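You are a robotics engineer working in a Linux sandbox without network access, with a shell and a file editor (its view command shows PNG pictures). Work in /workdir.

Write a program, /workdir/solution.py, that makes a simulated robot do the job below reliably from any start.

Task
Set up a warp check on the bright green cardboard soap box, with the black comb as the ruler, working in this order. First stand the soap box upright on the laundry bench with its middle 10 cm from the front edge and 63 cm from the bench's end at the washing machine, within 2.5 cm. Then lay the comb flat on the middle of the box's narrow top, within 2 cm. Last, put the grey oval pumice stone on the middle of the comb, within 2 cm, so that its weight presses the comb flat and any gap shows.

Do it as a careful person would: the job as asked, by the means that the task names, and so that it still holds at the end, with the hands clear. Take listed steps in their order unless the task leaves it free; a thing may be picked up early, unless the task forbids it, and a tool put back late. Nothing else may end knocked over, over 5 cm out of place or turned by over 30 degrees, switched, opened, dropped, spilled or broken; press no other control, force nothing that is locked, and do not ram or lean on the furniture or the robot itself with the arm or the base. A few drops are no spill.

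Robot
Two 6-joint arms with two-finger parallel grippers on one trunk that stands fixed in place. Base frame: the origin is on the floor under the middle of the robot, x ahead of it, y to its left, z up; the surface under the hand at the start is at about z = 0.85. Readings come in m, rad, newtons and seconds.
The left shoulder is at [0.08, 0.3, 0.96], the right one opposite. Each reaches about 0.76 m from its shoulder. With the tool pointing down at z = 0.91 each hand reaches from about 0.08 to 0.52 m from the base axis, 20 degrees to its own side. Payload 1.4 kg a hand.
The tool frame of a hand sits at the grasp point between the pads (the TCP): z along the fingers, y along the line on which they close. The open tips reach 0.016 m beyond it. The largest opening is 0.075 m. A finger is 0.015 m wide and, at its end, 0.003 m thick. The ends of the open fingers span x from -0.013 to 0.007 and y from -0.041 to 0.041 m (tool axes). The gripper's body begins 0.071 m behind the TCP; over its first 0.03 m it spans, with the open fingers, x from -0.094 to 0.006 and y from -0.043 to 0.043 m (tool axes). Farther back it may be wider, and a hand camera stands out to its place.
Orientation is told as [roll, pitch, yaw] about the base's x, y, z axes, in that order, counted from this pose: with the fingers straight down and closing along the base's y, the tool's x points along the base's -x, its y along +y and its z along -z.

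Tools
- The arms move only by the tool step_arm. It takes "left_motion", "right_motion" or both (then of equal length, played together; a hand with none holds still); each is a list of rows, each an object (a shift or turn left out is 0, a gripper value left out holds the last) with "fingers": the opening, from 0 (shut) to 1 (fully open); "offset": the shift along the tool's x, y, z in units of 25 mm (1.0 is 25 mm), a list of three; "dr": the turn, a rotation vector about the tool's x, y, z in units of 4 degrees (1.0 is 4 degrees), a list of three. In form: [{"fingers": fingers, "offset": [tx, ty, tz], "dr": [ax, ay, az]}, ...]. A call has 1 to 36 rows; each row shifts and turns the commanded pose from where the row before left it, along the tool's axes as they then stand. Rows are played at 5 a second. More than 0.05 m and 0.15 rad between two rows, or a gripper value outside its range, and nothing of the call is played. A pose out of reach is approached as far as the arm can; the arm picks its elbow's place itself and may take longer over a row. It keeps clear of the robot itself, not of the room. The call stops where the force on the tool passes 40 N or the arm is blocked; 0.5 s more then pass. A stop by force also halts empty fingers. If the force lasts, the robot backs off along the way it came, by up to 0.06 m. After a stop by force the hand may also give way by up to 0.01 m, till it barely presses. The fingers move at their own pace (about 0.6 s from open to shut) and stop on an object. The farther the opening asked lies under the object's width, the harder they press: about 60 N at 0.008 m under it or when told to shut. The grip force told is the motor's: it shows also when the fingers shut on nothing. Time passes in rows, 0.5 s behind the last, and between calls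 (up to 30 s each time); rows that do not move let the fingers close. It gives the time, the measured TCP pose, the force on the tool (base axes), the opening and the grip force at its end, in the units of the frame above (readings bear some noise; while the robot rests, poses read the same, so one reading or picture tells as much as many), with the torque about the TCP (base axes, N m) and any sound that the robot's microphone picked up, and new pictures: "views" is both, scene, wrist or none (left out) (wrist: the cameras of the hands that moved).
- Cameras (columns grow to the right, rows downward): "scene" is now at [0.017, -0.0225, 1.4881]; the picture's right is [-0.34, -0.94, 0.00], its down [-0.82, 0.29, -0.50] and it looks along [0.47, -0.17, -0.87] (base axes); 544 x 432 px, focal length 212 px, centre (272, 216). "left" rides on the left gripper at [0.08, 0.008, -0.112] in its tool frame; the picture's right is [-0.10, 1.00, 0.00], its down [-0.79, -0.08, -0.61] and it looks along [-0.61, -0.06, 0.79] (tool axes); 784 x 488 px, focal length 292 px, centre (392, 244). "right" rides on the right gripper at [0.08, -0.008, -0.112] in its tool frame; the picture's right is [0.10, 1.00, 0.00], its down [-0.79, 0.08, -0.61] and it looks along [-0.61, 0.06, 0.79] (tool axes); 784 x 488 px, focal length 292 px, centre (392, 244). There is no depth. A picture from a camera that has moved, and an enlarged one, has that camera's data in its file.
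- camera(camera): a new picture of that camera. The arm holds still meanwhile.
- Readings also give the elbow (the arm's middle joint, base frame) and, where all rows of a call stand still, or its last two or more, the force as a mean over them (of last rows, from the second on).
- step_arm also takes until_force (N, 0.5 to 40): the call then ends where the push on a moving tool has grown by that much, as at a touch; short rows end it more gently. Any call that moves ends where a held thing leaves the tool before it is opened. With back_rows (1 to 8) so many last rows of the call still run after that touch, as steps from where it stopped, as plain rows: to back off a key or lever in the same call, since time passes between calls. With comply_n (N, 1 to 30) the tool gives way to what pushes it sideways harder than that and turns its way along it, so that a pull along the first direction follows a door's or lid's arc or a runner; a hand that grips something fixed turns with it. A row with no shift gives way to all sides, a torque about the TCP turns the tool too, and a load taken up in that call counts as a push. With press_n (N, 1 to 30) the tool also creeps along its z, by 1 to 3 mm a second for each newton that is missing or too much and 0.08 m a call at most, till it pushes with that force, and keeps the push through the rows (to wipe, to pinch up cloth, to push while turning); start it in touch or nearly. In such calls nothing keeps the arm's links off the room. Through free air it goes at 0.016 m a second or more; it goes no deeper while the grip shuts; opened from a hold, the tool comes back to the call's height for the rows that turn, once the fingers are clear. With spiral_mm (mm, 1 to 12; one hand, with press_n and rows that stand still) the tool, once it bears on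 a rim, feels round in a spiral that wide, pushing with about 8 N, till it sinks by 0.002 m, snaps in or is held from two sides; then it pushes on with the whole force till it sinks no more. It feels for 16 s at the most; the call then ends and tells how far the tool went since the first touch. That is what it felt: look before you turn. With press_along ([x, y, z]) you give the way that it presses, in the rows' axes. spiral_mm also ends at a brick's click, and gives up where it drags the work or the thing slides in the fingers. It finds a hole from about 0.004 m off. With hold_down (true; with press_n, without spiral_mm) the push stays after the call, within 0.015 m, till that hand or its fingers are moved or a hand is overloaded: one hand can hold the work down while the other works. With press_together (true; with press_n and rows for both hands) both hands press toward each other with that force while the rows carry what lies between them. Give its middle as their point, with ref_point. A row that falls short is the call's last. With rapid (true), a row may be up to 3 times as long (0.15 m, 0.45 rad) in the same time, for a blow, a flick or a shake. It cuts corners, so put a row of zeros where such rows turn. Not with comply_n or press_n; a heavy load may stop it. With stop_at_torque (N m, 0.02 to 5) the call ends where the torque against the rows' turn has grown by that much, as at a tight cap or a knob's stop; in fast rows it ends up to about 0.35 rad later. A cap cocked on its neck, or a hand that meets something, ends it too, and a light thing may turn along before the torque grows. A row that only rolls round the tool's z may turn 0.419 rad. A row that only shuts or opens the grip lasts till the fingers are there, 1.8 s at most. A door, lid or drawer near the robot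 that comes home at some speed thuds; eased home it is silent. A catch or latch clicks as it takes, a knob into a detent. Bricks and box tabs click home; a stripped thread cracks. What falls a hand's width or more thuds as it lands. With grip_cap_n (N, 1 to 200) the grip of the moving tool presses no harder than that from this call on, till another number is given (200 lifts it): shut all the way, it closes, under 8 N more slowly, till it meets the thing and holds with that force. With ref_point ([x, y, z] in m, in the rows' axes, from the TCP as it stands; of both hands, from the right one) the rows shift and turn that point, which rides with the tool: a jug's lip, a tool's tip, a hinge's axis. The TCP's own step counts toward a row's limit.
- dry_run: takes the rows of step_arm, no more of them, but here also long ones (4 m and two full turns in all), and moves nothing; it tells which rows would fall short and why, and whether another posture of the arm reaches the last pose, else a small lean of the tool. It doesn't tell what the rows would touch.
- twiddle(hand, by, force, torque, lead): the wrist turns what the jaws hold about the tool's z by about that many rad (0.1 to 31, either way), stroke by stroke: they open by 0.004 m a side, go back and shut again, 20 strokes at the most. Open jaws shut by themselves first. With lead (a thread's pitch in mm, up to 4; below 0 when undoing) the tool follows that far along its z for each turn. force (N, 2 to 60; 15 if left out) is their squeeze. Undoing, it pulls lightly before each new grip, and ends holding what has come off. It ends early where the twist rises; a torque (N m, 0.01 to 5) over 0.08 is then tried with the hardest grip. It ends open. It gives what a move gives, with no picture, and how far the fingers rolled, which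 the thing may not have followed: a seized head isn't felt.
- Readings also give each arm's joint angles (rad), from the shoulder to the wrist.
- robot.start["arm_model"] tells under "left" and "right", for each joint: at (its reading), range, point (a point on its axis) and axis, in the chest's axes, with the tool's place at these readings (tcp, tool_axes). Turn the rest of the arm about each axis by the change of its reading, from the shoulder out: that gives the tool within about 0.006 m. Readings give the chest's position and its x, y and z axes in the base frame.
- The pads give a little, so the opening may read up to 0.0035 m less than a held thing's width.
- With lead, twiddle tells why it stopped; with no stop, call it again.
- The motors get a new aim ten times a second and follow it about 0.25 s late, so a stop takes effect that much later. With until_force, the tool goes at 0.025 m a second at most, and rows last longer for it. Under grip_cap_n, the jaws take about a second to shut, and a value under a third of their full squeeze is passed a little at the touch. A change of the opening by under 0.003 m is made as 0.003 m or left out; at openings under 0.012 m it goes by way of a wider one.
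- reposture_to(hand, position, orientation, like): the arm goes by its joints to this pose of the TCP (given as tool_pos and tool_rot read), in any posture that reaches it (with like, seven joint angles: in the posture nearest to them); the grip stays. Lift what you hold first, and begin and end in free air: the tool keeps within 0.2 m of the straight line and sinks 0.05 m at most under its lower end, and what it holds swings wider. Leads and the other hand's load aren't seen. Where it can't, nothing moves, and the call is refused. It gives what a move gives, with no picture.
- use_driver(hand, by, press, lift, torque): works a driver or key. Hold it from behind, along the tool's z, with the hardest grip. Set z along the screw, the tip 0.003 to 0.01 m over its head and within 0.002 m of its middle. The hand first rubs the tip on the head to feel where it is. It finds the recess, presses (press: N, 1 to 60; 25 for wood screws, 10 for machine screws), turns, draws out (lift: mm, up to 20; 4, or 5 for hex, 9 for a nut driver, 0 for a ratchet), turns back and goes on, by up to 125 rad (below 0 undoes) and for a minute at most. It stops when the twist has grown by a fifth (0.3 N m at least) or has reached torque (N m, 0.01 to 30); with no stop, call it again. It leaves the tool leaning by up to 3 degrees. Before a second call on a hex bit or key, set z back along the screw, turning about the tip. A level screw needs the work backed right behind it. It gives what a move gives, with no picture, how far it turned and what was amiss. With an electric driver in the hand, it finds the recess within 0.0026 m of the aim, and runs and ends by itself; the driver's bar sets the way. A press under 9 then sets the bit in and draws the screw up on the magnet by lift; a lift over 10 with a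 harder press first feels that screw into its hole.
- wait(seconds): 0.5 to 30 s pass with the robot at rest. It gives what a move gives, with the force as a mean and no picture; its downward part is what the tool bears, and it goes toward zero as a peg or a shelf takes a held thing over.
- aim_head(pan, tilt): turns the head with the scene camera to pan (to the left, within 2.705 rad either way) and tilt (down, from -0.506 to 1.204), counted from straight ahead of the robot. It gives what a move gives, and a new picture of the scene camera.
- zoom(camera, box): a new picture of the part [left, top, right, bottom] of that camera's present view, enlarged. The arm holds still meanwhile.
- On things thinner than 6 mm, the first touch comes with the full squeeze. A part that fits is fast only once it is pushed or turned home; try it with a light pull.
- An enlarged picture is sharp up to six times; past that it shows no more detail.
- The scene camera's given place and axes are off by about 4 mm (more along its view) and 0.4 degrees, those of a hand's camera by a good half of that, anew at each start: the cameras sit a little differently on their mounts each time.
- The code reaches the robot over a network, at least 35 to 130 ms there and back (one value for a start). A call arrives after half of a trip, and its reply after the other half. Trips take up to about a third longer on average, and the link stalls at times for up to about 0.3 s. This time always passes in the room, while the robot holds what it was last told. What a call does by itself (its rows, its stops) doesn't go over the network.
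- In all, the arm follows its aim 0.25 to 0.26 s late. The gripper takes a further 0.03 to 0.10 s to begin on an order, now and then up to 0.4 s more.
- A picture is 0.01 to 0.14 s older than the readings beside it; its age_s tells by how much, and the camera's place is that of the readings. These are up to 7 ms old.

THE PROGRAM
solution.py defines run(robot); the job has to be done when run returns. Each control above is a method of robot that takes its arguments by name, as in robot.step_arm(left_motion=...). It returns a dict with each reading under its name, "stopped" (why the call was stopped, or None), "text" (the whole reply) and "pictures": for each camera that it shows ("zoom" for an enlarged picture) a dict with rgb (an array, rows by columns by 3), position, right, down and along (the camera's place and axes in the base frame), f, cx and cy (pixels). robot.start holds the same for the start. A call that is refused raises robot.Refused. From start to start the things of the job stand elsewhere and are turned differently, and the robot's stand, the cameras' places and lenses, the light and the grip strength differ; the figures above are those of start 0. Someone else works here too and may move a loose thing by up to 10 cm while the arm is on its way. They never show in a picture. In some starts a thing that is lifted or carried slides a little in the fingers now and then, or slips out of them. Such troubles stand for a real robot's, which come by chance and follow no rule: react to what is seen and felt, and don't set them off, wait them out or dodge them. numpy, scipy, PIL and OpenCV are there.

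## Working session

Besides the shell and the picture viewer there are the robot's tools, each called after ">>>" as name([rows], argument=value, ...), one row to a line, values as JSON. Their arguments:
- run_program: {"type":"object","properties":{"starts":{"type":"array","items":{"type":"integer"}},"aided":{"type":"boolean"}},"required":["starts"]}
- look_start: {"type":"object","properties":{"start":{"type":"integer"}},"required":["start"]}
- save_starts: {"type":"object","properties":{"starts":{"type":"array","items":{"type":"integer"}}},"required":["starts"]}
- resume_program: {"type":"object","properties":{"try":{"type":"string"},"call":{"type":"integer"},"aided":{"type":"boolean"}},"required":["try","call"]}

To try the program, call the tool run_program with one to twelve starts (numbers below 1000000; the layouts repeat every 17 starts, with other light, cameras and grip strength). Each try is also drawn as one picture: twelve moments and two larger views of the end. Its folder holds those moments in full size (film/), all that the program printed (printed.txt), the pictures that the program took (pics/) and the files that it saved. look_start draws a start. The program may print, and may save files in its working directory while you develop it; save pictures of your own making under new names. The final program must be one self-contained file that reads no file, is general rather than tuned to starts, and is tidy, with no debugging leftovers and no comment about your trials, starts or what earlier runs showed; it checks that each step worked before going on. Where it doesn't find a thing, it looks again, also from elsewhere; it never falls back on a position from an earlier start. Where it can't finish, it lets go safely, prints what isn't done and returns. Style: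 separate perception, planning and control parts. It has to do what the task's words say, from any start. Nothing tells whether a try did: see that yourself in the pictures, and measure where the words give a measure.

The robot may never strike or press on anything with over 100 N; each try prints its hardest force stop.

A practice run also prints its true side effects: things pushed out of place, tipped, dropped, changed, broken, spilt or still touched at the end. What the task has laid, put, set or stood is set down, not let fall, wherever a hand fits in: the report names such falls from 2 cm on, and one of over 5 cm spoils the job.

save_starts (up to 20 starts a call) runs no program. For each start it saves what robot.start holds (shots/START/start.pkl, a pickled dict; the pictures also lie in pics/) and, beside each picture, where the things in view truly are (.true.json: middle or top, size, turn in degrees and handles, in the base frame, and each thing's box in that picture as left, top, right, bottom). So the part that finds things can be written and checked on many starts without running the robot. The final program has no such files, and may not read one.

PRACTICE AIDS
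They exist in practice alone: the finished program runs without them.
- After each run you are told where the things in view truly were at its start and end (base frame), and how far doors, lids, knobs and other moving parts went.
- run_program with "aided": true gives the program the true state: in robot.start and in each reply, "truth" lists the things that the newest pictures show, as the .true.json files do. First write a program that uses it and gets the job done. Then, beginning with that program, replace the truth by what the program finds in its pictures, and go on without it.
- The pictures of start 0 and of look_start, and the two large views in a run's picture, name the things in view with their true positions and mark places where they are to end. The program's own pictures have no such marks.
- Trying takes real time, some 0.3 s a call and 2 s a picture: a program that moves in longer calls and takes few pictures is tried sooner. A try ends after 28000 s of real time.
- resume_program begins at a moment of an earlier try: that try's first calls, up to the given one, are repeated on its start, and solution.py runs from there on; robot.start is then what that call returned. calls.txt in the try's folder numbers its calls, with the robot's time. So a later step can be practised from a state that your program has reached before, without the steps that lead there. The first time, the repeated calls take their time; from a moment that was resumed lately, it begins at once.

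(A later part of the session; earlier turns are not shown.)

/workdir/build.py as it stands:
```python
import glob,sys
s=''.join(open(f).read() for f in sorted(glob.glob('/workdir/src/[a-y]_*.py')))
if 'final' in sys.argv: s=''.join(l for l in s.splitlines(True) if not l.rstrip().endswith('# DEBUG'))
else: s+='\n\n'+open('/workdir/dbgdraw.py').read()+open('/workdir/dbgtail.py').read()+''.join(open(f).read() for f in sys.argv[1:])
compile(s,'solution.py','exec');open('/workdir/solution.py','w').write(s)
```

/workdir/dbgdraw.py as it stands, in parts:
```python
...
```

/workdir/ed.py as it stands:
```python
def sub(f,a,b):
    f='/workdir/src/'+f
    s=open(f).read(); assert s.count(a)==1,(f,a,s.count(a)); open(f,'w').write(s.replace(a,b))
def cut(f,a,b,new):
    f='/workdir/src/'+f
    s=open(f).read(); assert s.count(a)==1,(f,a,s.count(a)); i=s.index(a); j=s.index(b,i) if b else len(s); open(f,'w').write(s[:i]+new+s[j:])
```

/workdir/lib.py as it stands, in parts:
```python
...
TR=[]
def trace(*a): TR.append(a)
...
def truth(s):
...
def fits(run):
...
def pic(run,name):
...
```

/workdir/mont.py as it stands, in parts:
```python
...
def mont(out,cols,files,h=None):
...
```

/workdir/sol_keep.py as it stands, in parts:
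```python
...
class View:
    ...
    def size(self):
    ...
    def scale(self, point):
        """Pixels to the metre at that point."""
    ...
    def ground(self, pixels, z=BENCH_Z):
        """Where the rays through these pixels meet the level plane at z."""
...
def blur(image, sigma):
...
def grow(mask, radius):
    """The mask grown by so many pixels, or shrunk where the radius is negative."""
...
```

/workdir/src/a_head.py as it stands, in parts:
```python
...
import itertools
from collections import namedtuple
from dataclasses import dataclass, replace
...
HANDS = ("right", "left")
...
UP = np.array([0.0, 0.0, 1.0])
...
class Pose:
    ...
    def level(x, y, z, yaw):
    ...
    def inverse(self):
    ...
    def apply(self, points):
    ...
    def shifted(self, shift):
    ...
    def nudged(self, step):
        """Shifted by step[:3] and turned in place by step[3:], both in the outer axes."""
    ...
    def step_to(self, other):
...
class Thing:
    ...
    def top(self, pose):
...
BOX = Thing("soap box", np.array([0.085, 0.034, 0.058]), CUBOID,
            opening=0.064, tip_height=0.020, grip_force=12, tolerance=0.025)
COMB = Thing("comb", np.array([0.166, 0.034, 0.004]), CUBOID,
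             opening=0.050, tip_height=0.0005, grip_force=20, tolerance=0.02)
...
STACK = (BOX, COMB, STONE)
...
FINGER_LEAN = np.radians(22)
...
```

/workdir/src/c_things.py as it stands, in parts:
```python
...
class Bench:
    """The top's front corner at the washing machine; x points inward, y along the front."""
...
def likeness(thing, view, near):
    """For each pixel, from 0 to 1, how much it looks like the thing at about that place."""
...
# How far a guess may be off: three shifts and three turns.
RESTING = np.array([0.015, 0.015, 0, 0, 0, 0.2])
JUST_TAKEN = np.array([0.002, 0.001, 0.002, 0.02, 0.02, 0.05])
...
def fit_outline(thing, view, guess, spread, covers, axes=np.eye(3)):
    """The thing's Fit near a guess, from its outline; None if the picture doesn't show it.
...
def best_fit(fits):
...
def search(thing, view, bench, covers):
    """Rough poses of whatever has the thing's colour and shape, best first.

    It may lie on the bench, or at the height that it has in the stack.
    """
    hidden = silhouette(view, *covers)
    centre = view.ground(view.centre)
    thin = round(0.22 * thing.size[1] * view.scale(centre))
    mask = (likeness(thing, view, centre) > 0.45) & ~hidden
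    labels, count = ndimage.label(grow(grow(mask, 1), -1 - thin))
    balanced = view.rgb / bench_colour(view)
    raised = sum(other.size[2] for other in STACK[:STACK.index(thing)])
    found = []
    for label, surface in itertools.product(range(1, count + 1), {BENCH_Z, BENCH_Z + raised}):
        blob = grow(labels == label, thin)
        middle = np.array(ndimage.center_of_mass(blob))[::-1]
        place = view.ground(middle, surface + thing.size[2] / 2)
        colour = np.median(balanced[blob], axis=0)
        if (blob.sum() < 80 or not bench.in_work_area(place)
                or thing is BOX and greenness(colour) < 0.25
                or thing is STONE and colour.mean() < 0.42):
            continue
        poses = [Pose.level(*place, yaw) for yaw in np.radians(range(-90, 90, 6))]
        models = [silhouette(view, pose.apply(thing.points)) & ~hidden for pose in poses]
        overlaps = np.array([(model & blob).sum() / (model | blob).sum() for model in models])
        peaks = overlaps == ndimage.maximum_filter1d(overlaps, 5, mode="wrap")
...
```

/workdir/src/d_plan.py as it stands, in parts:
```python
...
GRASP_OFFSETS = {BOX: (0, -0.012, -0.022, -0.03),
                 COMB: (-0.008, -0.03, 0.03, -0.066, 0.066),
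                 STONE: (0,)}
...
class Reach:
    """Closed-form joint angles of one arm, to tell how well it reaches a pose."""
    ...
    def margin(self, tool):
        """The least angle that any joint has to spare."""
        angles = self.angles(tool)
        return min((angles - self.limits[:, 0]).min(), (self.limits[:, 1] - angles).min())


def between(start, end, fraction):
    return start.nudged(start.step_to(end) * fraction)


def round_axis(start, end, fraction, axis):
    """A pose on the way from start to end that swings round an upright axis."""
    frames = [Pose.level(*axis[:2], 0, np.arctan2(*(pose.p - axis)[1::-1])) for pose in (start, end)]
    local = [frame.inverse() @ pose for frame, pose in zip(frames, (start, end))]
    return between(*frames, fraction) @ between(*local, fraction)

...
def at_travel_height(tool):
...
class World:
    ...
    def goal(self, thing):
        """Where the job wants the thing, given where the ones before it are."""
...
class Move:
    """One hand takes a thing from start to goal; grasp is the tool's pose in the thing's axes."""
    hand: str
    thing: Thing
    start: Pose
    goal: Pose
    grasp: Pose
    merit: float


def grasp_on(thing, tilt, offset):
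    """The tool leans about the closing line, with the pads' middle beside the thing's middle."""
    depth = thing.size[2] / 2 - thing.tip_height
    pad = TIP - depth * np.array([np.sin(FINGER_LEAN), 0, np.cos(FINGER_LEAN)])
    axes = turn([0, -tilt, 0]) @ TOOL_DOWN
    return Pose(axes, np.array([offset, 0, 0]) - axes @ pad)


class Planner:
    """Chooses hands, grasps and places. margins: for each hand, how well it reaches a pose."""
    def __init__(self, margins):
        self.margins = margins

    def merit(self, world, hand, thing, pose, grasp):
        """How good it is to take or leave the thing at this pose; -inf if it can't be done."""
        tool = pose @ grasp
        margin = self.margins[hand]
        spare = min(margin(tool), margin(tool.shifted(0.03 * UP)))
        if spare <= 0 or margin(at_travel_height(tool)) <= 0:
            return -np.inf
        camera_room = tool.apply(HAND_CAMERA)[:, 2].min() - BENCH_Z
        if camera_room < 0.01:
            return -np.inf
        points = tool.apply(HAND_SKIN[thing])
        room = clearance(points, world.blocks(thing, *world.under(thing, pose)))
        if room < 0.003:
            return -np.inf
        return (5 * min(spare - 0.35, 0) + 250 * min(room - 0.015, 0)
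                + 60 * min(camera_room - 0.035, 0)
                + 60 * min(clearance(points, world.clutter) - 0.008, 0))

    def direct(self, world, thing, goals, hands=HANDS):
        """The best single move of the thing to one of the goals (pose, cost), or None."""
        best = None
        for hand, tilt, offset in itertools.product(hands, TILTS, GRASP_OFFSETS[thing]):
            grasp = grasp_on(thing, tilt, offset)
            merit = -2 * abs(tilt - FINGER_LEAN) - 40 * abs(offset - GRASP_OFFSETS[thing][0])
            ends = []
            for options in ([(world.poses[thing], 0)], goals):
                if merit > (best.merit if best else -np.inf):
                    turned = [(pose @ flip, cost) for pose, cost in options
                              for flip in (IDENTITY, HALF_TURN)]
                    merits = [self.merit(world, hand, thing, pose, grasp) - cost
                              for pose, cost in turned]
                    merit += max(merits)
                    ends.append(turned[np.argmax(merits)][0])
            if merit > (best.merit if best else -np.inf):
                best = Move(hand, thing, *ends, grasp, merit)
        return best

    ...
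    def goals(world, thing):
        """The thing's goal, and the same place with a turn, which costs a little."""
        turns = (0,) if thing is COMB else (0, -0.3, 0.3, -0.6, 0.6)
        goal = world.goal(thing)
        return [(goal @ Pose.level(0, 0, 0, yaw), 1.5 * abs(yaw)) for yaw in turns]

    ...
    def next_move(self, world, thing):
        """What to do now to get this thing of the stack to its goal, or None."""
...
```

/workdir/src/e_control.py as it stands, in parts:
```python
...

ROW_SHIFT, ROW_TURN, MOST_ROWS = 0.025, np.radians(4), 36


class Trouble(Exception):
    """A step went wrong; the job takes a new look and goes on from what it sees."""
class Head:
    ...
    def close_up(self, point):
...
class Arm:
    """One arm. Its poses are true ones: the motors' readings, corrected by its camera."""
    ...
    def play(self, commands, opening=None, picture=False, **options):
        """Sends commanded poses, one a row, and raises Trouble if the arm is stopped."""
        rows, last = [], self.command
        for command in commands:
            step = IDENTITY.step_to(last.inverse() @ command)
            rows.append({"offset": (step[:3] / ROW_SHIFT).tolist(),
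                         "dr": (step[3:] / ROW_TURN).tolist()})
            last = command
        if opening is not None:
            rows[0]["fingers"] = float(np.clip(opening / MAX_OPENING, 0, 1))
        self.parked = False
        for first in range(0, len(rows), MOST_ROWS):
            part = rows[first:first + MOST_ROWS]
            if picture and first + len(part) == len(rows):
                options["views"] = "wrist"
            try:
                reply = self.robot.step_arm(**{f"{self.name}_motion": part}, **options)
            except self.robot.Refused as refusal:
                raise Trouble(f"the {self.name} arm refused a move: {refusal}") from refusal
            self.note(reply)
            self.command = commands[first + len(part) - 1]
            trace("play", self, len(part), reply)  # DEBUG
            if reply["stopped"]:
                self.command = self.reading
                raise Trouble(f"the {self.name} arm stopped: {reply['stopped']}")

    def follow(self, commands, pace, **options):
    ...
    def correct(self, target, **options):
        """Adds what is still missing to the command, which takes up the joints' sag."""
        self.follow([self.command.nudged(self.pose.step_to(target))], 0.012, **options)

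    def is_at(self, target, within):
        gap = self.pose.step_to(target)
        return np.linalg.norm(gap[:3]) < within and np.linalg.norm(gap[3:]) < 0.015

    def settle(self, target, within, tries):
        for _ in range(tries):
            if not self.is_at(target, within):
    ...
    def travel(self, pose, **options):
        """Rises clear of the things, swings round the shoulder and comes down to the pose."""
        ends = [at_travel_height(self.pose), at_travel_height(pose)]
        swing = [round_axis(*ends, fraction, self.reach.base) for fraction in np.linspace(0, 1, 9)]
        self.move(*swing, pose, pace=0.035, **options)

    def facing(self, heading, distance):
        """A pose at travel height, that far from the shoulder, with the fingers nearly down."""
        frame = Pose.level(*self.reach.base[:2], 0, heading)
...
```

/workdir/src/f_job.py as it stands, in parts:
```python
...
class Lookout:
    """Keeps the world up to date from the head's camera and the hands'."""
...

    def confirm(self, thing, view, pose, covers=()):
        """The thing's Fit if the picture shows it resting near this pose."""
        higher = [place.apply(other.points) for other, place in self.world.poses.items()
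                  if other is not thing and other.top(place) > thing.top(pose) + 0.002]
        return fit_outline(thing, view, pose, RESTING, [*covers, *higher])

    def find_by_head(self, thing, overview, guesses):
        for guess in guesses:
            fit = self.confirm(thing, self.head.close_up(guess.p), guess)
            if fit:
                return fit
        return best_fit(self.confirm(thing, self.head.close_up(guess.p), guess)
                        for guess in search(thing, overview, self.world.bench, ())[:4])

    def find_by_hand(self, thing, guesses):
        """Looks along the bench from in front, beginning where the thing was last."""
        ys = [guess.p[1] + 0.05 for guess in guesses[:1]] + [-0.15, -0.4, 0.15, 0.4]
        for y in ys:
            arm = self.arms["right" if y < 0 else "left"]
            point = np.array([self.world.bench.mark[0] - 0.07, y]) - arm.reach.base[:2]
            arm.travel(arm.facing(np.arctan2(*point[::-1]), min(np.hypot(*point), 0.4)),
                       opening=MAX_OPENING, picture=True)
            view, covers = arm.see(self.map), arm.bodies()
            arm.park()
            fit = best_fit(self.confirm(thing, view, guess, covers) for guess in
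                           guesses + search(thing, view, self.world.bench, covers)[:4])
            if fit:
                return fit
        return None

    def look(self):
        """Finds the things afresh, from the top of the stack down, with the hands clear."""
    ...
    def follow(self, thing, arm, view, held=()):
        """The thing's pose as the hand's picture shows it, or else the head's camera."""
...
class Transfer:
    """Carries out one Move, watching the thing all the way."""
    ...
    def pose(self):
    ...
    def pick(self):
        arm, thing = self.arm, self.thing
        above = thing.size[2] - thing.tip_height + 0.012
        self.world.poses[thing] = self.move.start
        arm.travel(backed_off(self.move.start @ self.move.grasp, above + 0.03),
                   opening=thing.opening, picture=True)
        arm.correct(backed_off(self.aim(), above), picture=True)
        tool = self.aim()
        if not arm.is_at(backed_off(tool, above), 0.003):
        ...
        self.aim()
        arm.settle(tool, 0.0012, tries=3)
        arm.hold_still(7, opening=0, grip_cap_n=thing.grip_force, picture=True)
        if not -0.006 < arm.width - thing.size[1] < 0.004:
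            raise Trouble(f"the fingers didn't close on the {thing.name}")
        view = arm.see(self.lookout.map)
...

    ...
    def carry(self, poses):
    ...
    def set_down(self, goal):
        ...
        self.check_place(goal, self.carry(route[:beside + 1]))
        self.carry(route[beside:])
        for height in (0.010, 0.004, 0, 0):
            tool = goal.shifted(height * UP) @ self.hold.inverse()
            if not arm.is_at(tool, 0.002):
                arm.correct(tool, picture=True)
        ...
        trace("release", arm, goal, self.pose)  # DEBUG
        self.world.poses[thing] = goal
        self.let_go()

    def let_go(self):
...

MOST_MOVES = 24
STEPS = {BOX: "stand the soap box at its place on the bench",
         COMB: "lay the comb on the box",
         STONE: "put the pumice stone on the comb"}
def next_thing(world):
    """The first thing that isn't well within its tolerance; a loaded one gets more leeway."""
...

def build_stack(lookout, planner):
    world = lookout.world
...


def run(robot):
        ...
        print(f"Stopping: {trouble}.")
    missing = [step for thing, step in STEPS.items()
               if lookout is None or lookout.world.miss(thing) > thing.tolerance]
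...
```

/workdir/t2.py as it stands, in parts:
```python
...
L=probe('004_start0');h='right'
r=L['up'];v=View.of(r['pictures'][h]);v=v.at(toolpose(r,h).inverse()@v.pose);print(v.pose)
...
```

View /workdir/v/a.png

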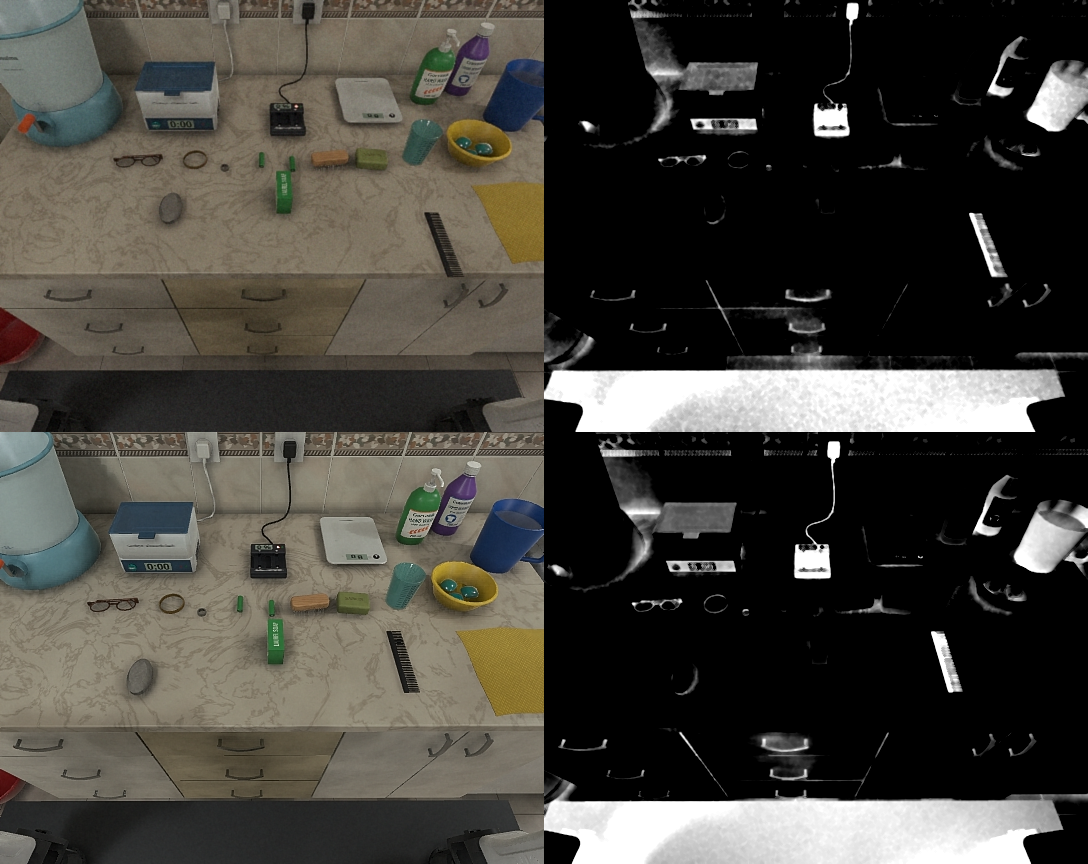

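```bash
cd /workdir && cat > t17.py <<'E'
from lib import *
v=pic('007_start4','021_zoom');c=v.ground(v.centre);L=likeness(COMB,v,c)
thin = round(0.22 * COMB.size[1] * v.scale(c));m=L>.45
a=grow(grow(m,1),-1-thin);s=np.s_[195:295,400:490]
print(thin,ndimage.label(a[s])[1])
mont('v/a.png',4,[cv2.resize(x,None,fx=4,fy=4,interpolation=0) for x in [v.rgb[s][...,::-1].copy(),np.uint8(L[s]*255),np.uint8(m[s])*255,np.uint8(a[s])*255]])
E
python3 t17.py
```

```text
3 4
```

View /workdir/v/a.png

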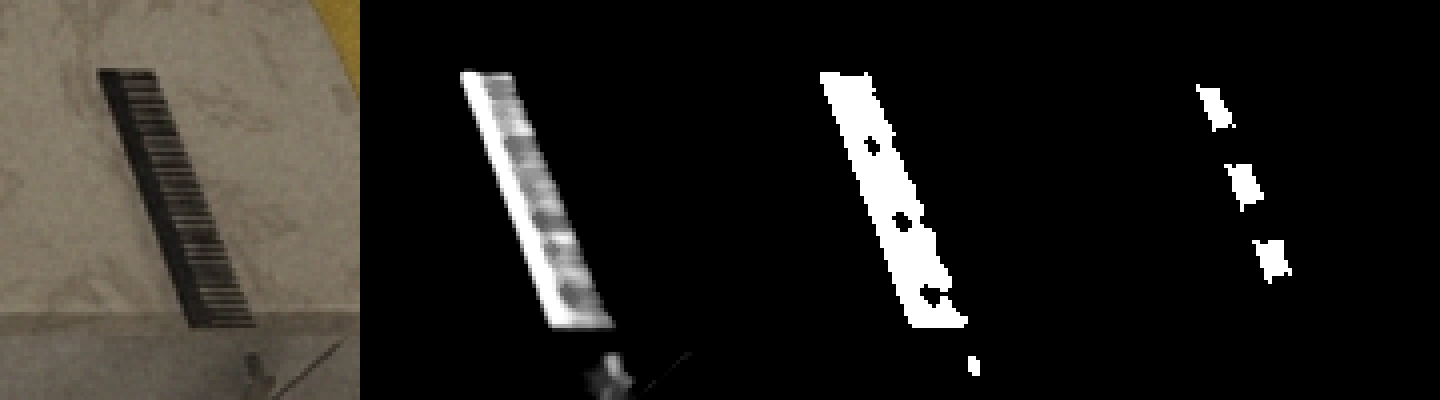

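```bash
cd /workdir && python3 - <<'E'
from ed import *
sub('c_things.py','''    mask = (likeness(thing, view, centre) > 0.45) & ~hidden
    labels, count = ndimage.label(grow(grow(mask, 1), -1 - thin))
''','''    mask = (blur(likeness(thing, view, centre), thin / 2) > 0.4) & ~hidden
    labels, count = ndimage.label(grow(mask, -thin))
''')
sub('c_things.py','''        middle = np.array(ndimage.center_of_mass(blob))[::-1]
        place = view.ground(middle, surface + thing.size[2] / 2)
''','''        spots = view.ground(np.argwhere(blob)[:, ::-1], surface + thing.size[2] / 2)
        place = np.r_[cv2.minAreaRect(np.float32(spots[:, :2]))[0], spots[0, 2]]
''')
E
cat > t17.py <<'E'
from lib import *
for run in ['007_start2','007_start3','007_start4','007_start5']:
    s=int(run.split('start')[1]);T=truth(s);top=T['laundry bench']['top'];B=Bench(Pose.level(top[0]-.37,top[1]-.775,.85,0))
    v=pic(run,'021_zoom')
    for th in STACK:
        TR.clear();t0=time.time();r=search(th,v,B,())
        print(run,th.name,TR[-1][2],[(((p.p-T[th.name]['centre'])*1000).round().tolist(),round(np.degrees(p.yaw))) for p in r[:3]],round(time.time()-t0,2))
F=fits('007_start4');th,v,g,h,*_=F[5];T=truth(4);top=T['laundry bench']['top'];B=Bench(Pose.level(top[0]-.37,top[1]-.775,.85,0))
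for k in range(2,9):
    th,v,g,h,*_=F[k]
    if v.focal<300: print(k,[(((p.p-T[th.name]['centre'])*1000).round().tolist(),round(np.degrees(p.yaw))) for p in search(th,v,B,())[:3]])
E
python3 t17.py
```

```text
007_start2 soap box [0.85] [([6.0, 1.0, 0.0], 0)] 0.07
007_start2 comb [0.77, 0.64] [([-2.0, 4.0, 0.0], 0), ([-40.0, 33.0, 58.0], 0)] 0.17
007_start2 pumice stone [0.82, 0.68, 0.68] [([-5.0, 1.0, 0.0], 12), ([-42.0, -23.0, 62.0], 12), ([-42.0, -23.0, 62.0], 18)] 0.31
007_start3 soap box [0.89] [([9.0, 2.0, 0.0], 0)] 0.09
007_start3 comb [0.8, 0.65] [([7.0, 5.0, 0.0], 0), ([-36.0, 33.0, 58.0], -6)] 0.11
007_start3 pumice stone [0.76, 0.63] [([2.0, 5.0, 0.0], 6), ([-43.0, -23.0, 62.0], 24)] 0.12
007_start4 soap box [0.86] [([11.0, -5.0, 0.0], 0)] 0.05
007_start4 comb [0.71, 0.59] [([5.0, 0.0, 0.0], 0), ([-31.0, 36.0, 58.0], 0)] 0.11
007_start4 pumice stone [0.76, 0.63] [([3.0, 1.0, 0.0], 0), ([-44.0, -20.0, 62.0], 24)] 0.11
007_start5 soap box [0.89] [([6.0, -3.0, 0.0], 0)] 0.04
007_start5 comb [0.77, 0.65] [([1.0, -3.0, 0.0], 0), ([-44.0, 22.0, 58.0], 0)] 0.1
007_start5 pumice stone [0.84, 0.7] [([-1.0, -2.0, 0.0], 12), ([-52.0, -15.0, 62.0], 6)] 0.13
2 [([43.0, 10.0, 0.0], 0), ([-2.0, 57.0, 58.0], 18), ([-2.0, 57.0, 58.0], -24)]
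3 [([43.0, 10.0, 0.0], 0), ([-2.0, 57.0, 58.0], 18), ([-2.0, 57.0, 58.0], -24)]
4 [([43.0, 10.0, 0.0], 0), ([-2.0, 57.0, 58.0], 18), ([-2.0, 57.0, 58.0], -24)]
5 [([-2.0, -0.0, 0.0], 0), ([-35.0, 7.0, 58.0], 0)]
6 [([-2.0, -0.0, 0.0], 0), ([-35.0, 7.0, 58.0], 0)]
7 [([-2.0, -0.0, 0.0], 0), ([-35.0, 7.0, 58.0], 0)]
8 [([-2.0, -0.0, 0.0], 0), ([-35.0, 7.0, 58.0], 0)]
```

```bash
cd /workdir
python3 - <<'E'
from ed import *
sub('c_things.py','''RESTING = np.array(''','''ROUGH = np.array([0.025, 0.025, 0, 0, 0, 0.45])
RESTING = np.array(''')
# ---- planning
sub('d_plan.py','''        return min((angles - self.limits[:, 0]).min(), (self.limits[:, 1] - angles).min())
''','''        return min((angles - self.limits[:, 0]).min(), (self.limits[:, 1] - angles).min())

    def eased(self, tool):
        """A pose in free air, leant outward or drawn in as far as it takes to reach it well."""
        out = np.r_[(tool.p - self.base)[:2], 0]
        out /= np.linalg.norm(out)
        changes = sorted(itertools.product(np.arange(0, 0.6, 0.05), np.arange(0, 0.1, 0.01)),
                         key=lambda change: change[0] + 6 * change[1])
        poses = (tool.nudged(np.r_[-pull * out, lean * np.cross(out, UP)])
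                 for lean, pull in changes)
        return next((pose for pose in poses if self.margin(pose) > 0.08), tool)
''')
sub('d_plan.py','''        if spare <= 0 or margin(at_travel_height(tool)) <= 0:
''','''        if spare <= 0:
''')
sub('d_plan.py','''        self.margins = margins

''','''        self.margins = margins
        self.failures = Counter()

    def note_failure(self, move):
        """A grasp that keeps failing gives way to the next best."""
        self.failures[move.hand, move.thing, move.style] += 1

''')
sub('d_plan.py','''    """One hand takes a thing from start to goal; grasp is the tool's pose in the thing's axes."""
    hand: str
    thing: Thing
    start: Pose
    goal: Pose
    grasp: Pose
    merit: float
''','''    """One hand takes a thing from start to goal; style is the grasp's tilt and offset."""
    hand: str
    thing: Thing
    start: Pose
    goal: Pose
    style: tuple
    merit: float

    @property
    def grasp(self):
        return grasp_on(self.thing, *self.style)
''')
sub('d_plan.py','''    """The tool leans about the closing line, with the pads' middle beside the thing's middle."""
''','''    """The tool in the thing's axes: leant about the closing line, the pads beside its middle."""
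''')
sub('d_plan.py','''            merit = -2 * abs(tilt - FINGER_LEAN) - 40 * abs(offset - GRASP_OFFSETS[thing][0])
''','''            merit = (-2 * abs(tilt - FINGER_LEAN) - 40 * abs(offset - GRASP_OFFSETS[thing][0])
                     - 0.2 * self.failures[hand, thing, (tilt, offset)] ** 2)
''')
sub('d_plan.py','best = Move(hand, thing, *ends, grasp, merit)','best = Move(hand, thing, *ends, (tilt, offset), merit)')
sub('a_head.py','from collections import namedtuple','from collections import Counter, namedtuple')
# ---- control
sub('e_control.py','''            if reply["stopped"]:
                self.command = self.reading
                raise Trouble(f"the {self.name} arm stopped: {reply['stopped']}")
''','''            if reply["stopped"] or "out of reach" in reply["text"]:
                self.command = self.reading
                raise Trouble(f"the {self.name} arm stopped: {reply['stopped'] or 'out of reach'}")
''')
sub('e_control.py','''        """Adds what is still missing to the command, which takes up the joints' sag."""
        self.follow([self.command.nudged(self.pose.step_to(target))], 0.012, **options)
''','''        """Adds what is still missing to the command, which takes up the joints' sag.

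        The lead of the command is bounded, so that the tool never presses hard.
        """
        lead = self.command.p - self.reading.p
        excess = lead - np.clip(lead, -MOST_LEAD, MOST_LEAD)
        self.follow([self.command.shifted(-excess).nudged(self.pose.step_to(target))], 0.012,
                    **options)
''')
sub('e_control.py','''ROW_SHIFT, ROW_TURN, MOST_ROWS = 0.025, np.radians(4), 36
''','''ROW_SHIFT, ROW_TURN, MOST_ROWS = 0.025, np.radians(4), 36
MOST_LEAD = 0.018
''')
sub('e_control.py','''        ends = [at_travel_height(self.pose), at_travel_height(pose)]
        swing = [round_axis(*ends, fraction, self.reach.base) for fraction in np.linspace(0, 1, 9)]
        self.move(*swing, pose, pace=0.035, **options)
''','''        ends = [at_travel_height(self.pose), at_travel_height(pose)]
        swing = [round_axis(*ends, fraction, self.reach.base) for fraction in np.linspace(0, 1, 9)]
        eased = [self.reach.eased(place @ self.error.inverse()) @ self.error
                 for place in [*swing, pose]]
        self.move(*eased, pace=0.035, **options)
''')
# ---- job
sub('f_job.py','''    def confirm(self, thing, view, pose, covers=()):
        """The thing's Fit if the picture shows it resting near this pose."""
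        higher = [place.apply(other.points) for other, place in self.world.poses.items()
                  if other is not thing and other.top(place) > thing.top(pose) + 0.002]
        return fit_outline(thing, view, pose, RESTING, [*covers, *higher])
''','''    def confirm(self, thing, view, pose, covers=(), spread=RESTING):
        """The thing's Fit if the picture shows it resting near this pose.

        Higher things may hide it, but the box shows through the teeth of the comb.
        """
        higher = [place.apply(other.points) for other, place in self.world.poses.items()
                  if other is not thing and (thing, other) != (BOX, COMB)
                  and other.top(place) > thing.top(pose) + 0.002]
        return fit_outline(thing, view, pose, spread, [*covers, *higher])
''')
sub('f_job.py','''        return best_fit(self.confirm(thing, self.head.close_up(guess.p), guess)
''','''        return best_fit(self.confirm(thing, self.head.close_up(guess.p), guess, spread=ROUGH)
''')
sub('f_job.py','''            fit = best_fit(self.confirm(thing, view, guess, covers) for guess in
''','''            fit = best_fit(self.confirm(thing, view, guess, covers, ROUGH) for guess in
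''')
sub('f_job.py','''        arm.settle(tool, 0.0012, tries=3)
''','''        arm.settle(tool, 0.0012, tries=3)
        if np.linalg.norm(arm.pose.p - tool.p) > 0.008:
            raise Trouble(f"the fingers didn't get down round the {thing.name}")
''')
sub('f_job.py','''        self.carry(route[beside:])
''','''        self.carry(route[beside:])
        if self.planner.merit(self.world, arm.name, thing, goal, self.hold.inverse()) == -np.inf:
            raise Trouble(f"the {thing.name} has slid too far in the fingers")
''')
sub('f_job.py','''        self.world.poses[thing] = goal
        self.let_go()
''','''        if np.linalg.norm(self.pose.p - goal.p) > 0.009:
            raise Trouble(f"the {thing.name} didn't get down to its place")
        self.world.poses[thing] = goal
        self.let_go()
''')
cut('f_job.py','def build_stack(lookout, planner):','''    missing = [step''','''def plan_move(world, planner, thing):
    if thing not in world.poses:
        raise Trouble(f"the {thing.name} wasn't found")
    move = planner.next_move(world, thing)
    trace("move", move)  # DEBUG
    if move is None:
        raise Trouble(f"no hand can move the {thing.name}")
    return move


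def build_stack(lookout, planner):
    """Looks, makes the next move and looks again, till all is in place or nothing helps."""
    setbacks = 0
    for _ in range(MOST_MOVES):
        move = None
        try:
            lookout.look()
            thing = next_thing(lookout.world)
            if thing is None:
                return
            move = plan_move(lookout.world, planner, thing)
            setbacks = 0
            Transfer(lookout, planner, move).run()
        except Trouble as trouble:
            if move:
                planner.note_failure(move)
            setbacks += 1
            if setbacks > MOST_SETBACKS:
                raise
            print(f"Looking again: {trouble}.")
    lookout.look()


def run(robot):
    arms = {name: Arm(robot, name) for name in HANDS}
    lookout = None
    try:
        lookout = Lookout(Head(robot), arms)
        build_stack(lookout, Planner({name: arm.margin for name, arm in arms.items()}))
    except Trouble as trouble:
        print(f"Stopping: {trouble}.")
''')
sub('f_job.py','MOST_MOVES = 24\n','MOST_MOVES = 24\nMOST_SETBACKS = 3\n')
E
python3 build.py && python3 t8.py | cut -c1-260
```

```text
0 r soap t42 [ 0.45 -0.15] y0 m-0.7 h0.023 | r comb t15 [ 0.45 -0.15] y0 m-0.2 h0.083 | r pumi t36 [ 0.45 -0.15] y0 m-1.1 h0.088 0.1
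1 r soap t22 [ 0.45 -0.2 ] y0 m0.0 h0.023 | r comb t22 [ 0.45 -0.2 ] y0 m0.0 h0.083 | r pumi t42 [ 0.45 -0.2 ] y0 m-1.8 h0.088 0.1
2 r soap t22 [ 0.4  -0.15] y0 m0.0 h0.023 | r comb t22 [ 0.4  -0.15] y0 m0.0 h0.083 | l pumi t36 [ 0.4  -0.15] y-34 m-1.7 h0.088 0.1
3 r soap t22 [ 0.45 -0.15] y0 m-0.2 h0.023 | r comb t22 [ 0.45 -0.15] y0 m0.0 h0.083 | l pumi t22 [ 0.42 -0.01] y0 m0.0 h0.023 | r pumi t22 [ 0.45 -0.15] y0 m0.0 h0.088 0.2
4 r soap t29 [ 0.45 -0.2 ] y0 m-0.3 h0.023 | r comb t22 [ 0.45 -0.2 ] y0 m0.0 h0.083 | l pumi t22 [0.42 0.02] y0 m0.0 h0.023 | r pumi t22 [ 0.45 -0.2 ] y0 m0.0 h0.088 0.2
5 r soap t22 [ 0.45 -0.15] y0 m0.0 h0.023 | r comb t22 [ 0.45 -0.15] y0 m0.0 h0.083 | l pumi t22 [ 0.42 -0.01] y0 m0.0 h0.023 | r pumi t22 [ 0.45 -0.15] y0 m0.0 h0.088 0.2
6 r soap t22 [ 0.45 -0.15] y0 m-0.0 h0.023 | r comb t22 [ 0.45 -0.15] y0 m0.0 h0.083 | l pumi t22 [ 0.42 -0.01] y0 m0.0 h0.023 | r pumi t22 [ 0.45 -0.15] y0 m0.0 h0.088 0.2
7 r soap t22 [ 0.4 -0.1] y0 m0.0 h0.023 | r comb t22 [ 0.4 -0.1] y0 m0.0 h0.083 | l pumi t36 [ 0.4 -0.1] y0 m-0.8 h0.088 0.1
8 r soap t36 [ 0.5  -0.15] y0 m-0.5 h0.023 | r comb t22 [ 0.5  -0.15] y0 m0.0 h0.083 | l pumi t22 [ 0.47 -0.01] y0 m-0.1 h0.023 | r pumi t22 [ 0.5  -0.15] y0 m0.0 h0.088 0.2
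9 r soap t29 [ 0.45 -0.15] y0 m-0.2 h0.023 | r comb t36 [ 0.45 -0.15] y0 m-1.7 h0.083 | l pumi t22 [ 0.42 -0.01] y0 m-0.0 h0.023 | r pumi t22 [ 0.45 -0.15] y0 m0.0 h0.088 0.2
10 r soap t29 [ 0.4 -0.1] y0 m-0.2 h0.023 | r comb t22 [ 0.4 -0.1] y0 m0.0 h0.083 | r pumi t36 [ 0.4 -0.1] y0 m-0.5 h0.088 0.1
11 r soap t36 [ 0.45 -0.15] y0 m-0.5 h0.023 | r comb t22 [ 0.45 -0.15] y0 m0.0 h0.083 | l pumi t22 [ 0.42 -0.01] y0 m0.0 h0.023 | r pumi t22 [ 0.45 -0.15] y0 m0.0 h0.088 0.2
12 r soap t42 [ 0.5 -0.2] y0 m-0.7 h0.023 | r comb t22 [ 0.5 -0.2] y0 m0.0 h0.083 | l pumi t22 [0.47 0.02] y0 m0.0 h0.023 | r pumi t29 [ 0.5 -0.2] y0 m-0.2 h0.088 0.2
13 r soap t42 [ 0.5  -0.15] y0 m-0.7 h0.023 | r comb t22 [ 0.5  -0.15] y0 m0.0 h0.083 | l pumi t22 [ 0.47 -0.01] y0 m-0.1 h0.023 | r pumi t22 [ 0.5  -0.15] y0 m0.0 h0.088 0.2
14 r soap t22 [ 0.45 -0.2 ] y0 m0.0 h0.023 | r comb t22 [ 0.45 -0.2 ] y0 m0.0 h0.083 | l pumi t22 [0.42 0.02] y0 m0.0 h0.023 | r pumi t22 [ 0.45 -0.2 ] y0 m0.0 h0.088 0.2
15 r soap t36 [ 0.45 -0.1 ] y0 m-0.7 h0.023 | r comb t15 [ 0.45 -0.1 ] y0 m-0.4 h0.083 | l pumi t36 [ 0.45 -0.1 ] y-34 m-1.4 h0.088 0.1
16 r soap t22 [ 0.45 -0.15] y0 m0.0 h0.023 | r comb t22 [ 0.45 -0.15] y0 m0.0 h0.083 | l pumi t22 [ 0.42 -0.01] y0 m0.0 h0.023 | r pumi t22 [ 0.45 -0.15] y0 m0.0 h0.088 0.2
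```

```bash
cd /workdir && python3 - <<'E'
from ed import *
sub('d_plan.py','(0, -0.3, 0.3, -0.6, 0.6)','(0, -0.3, 0.3)')
E
python3 build.py
```

```text
(no output)
```

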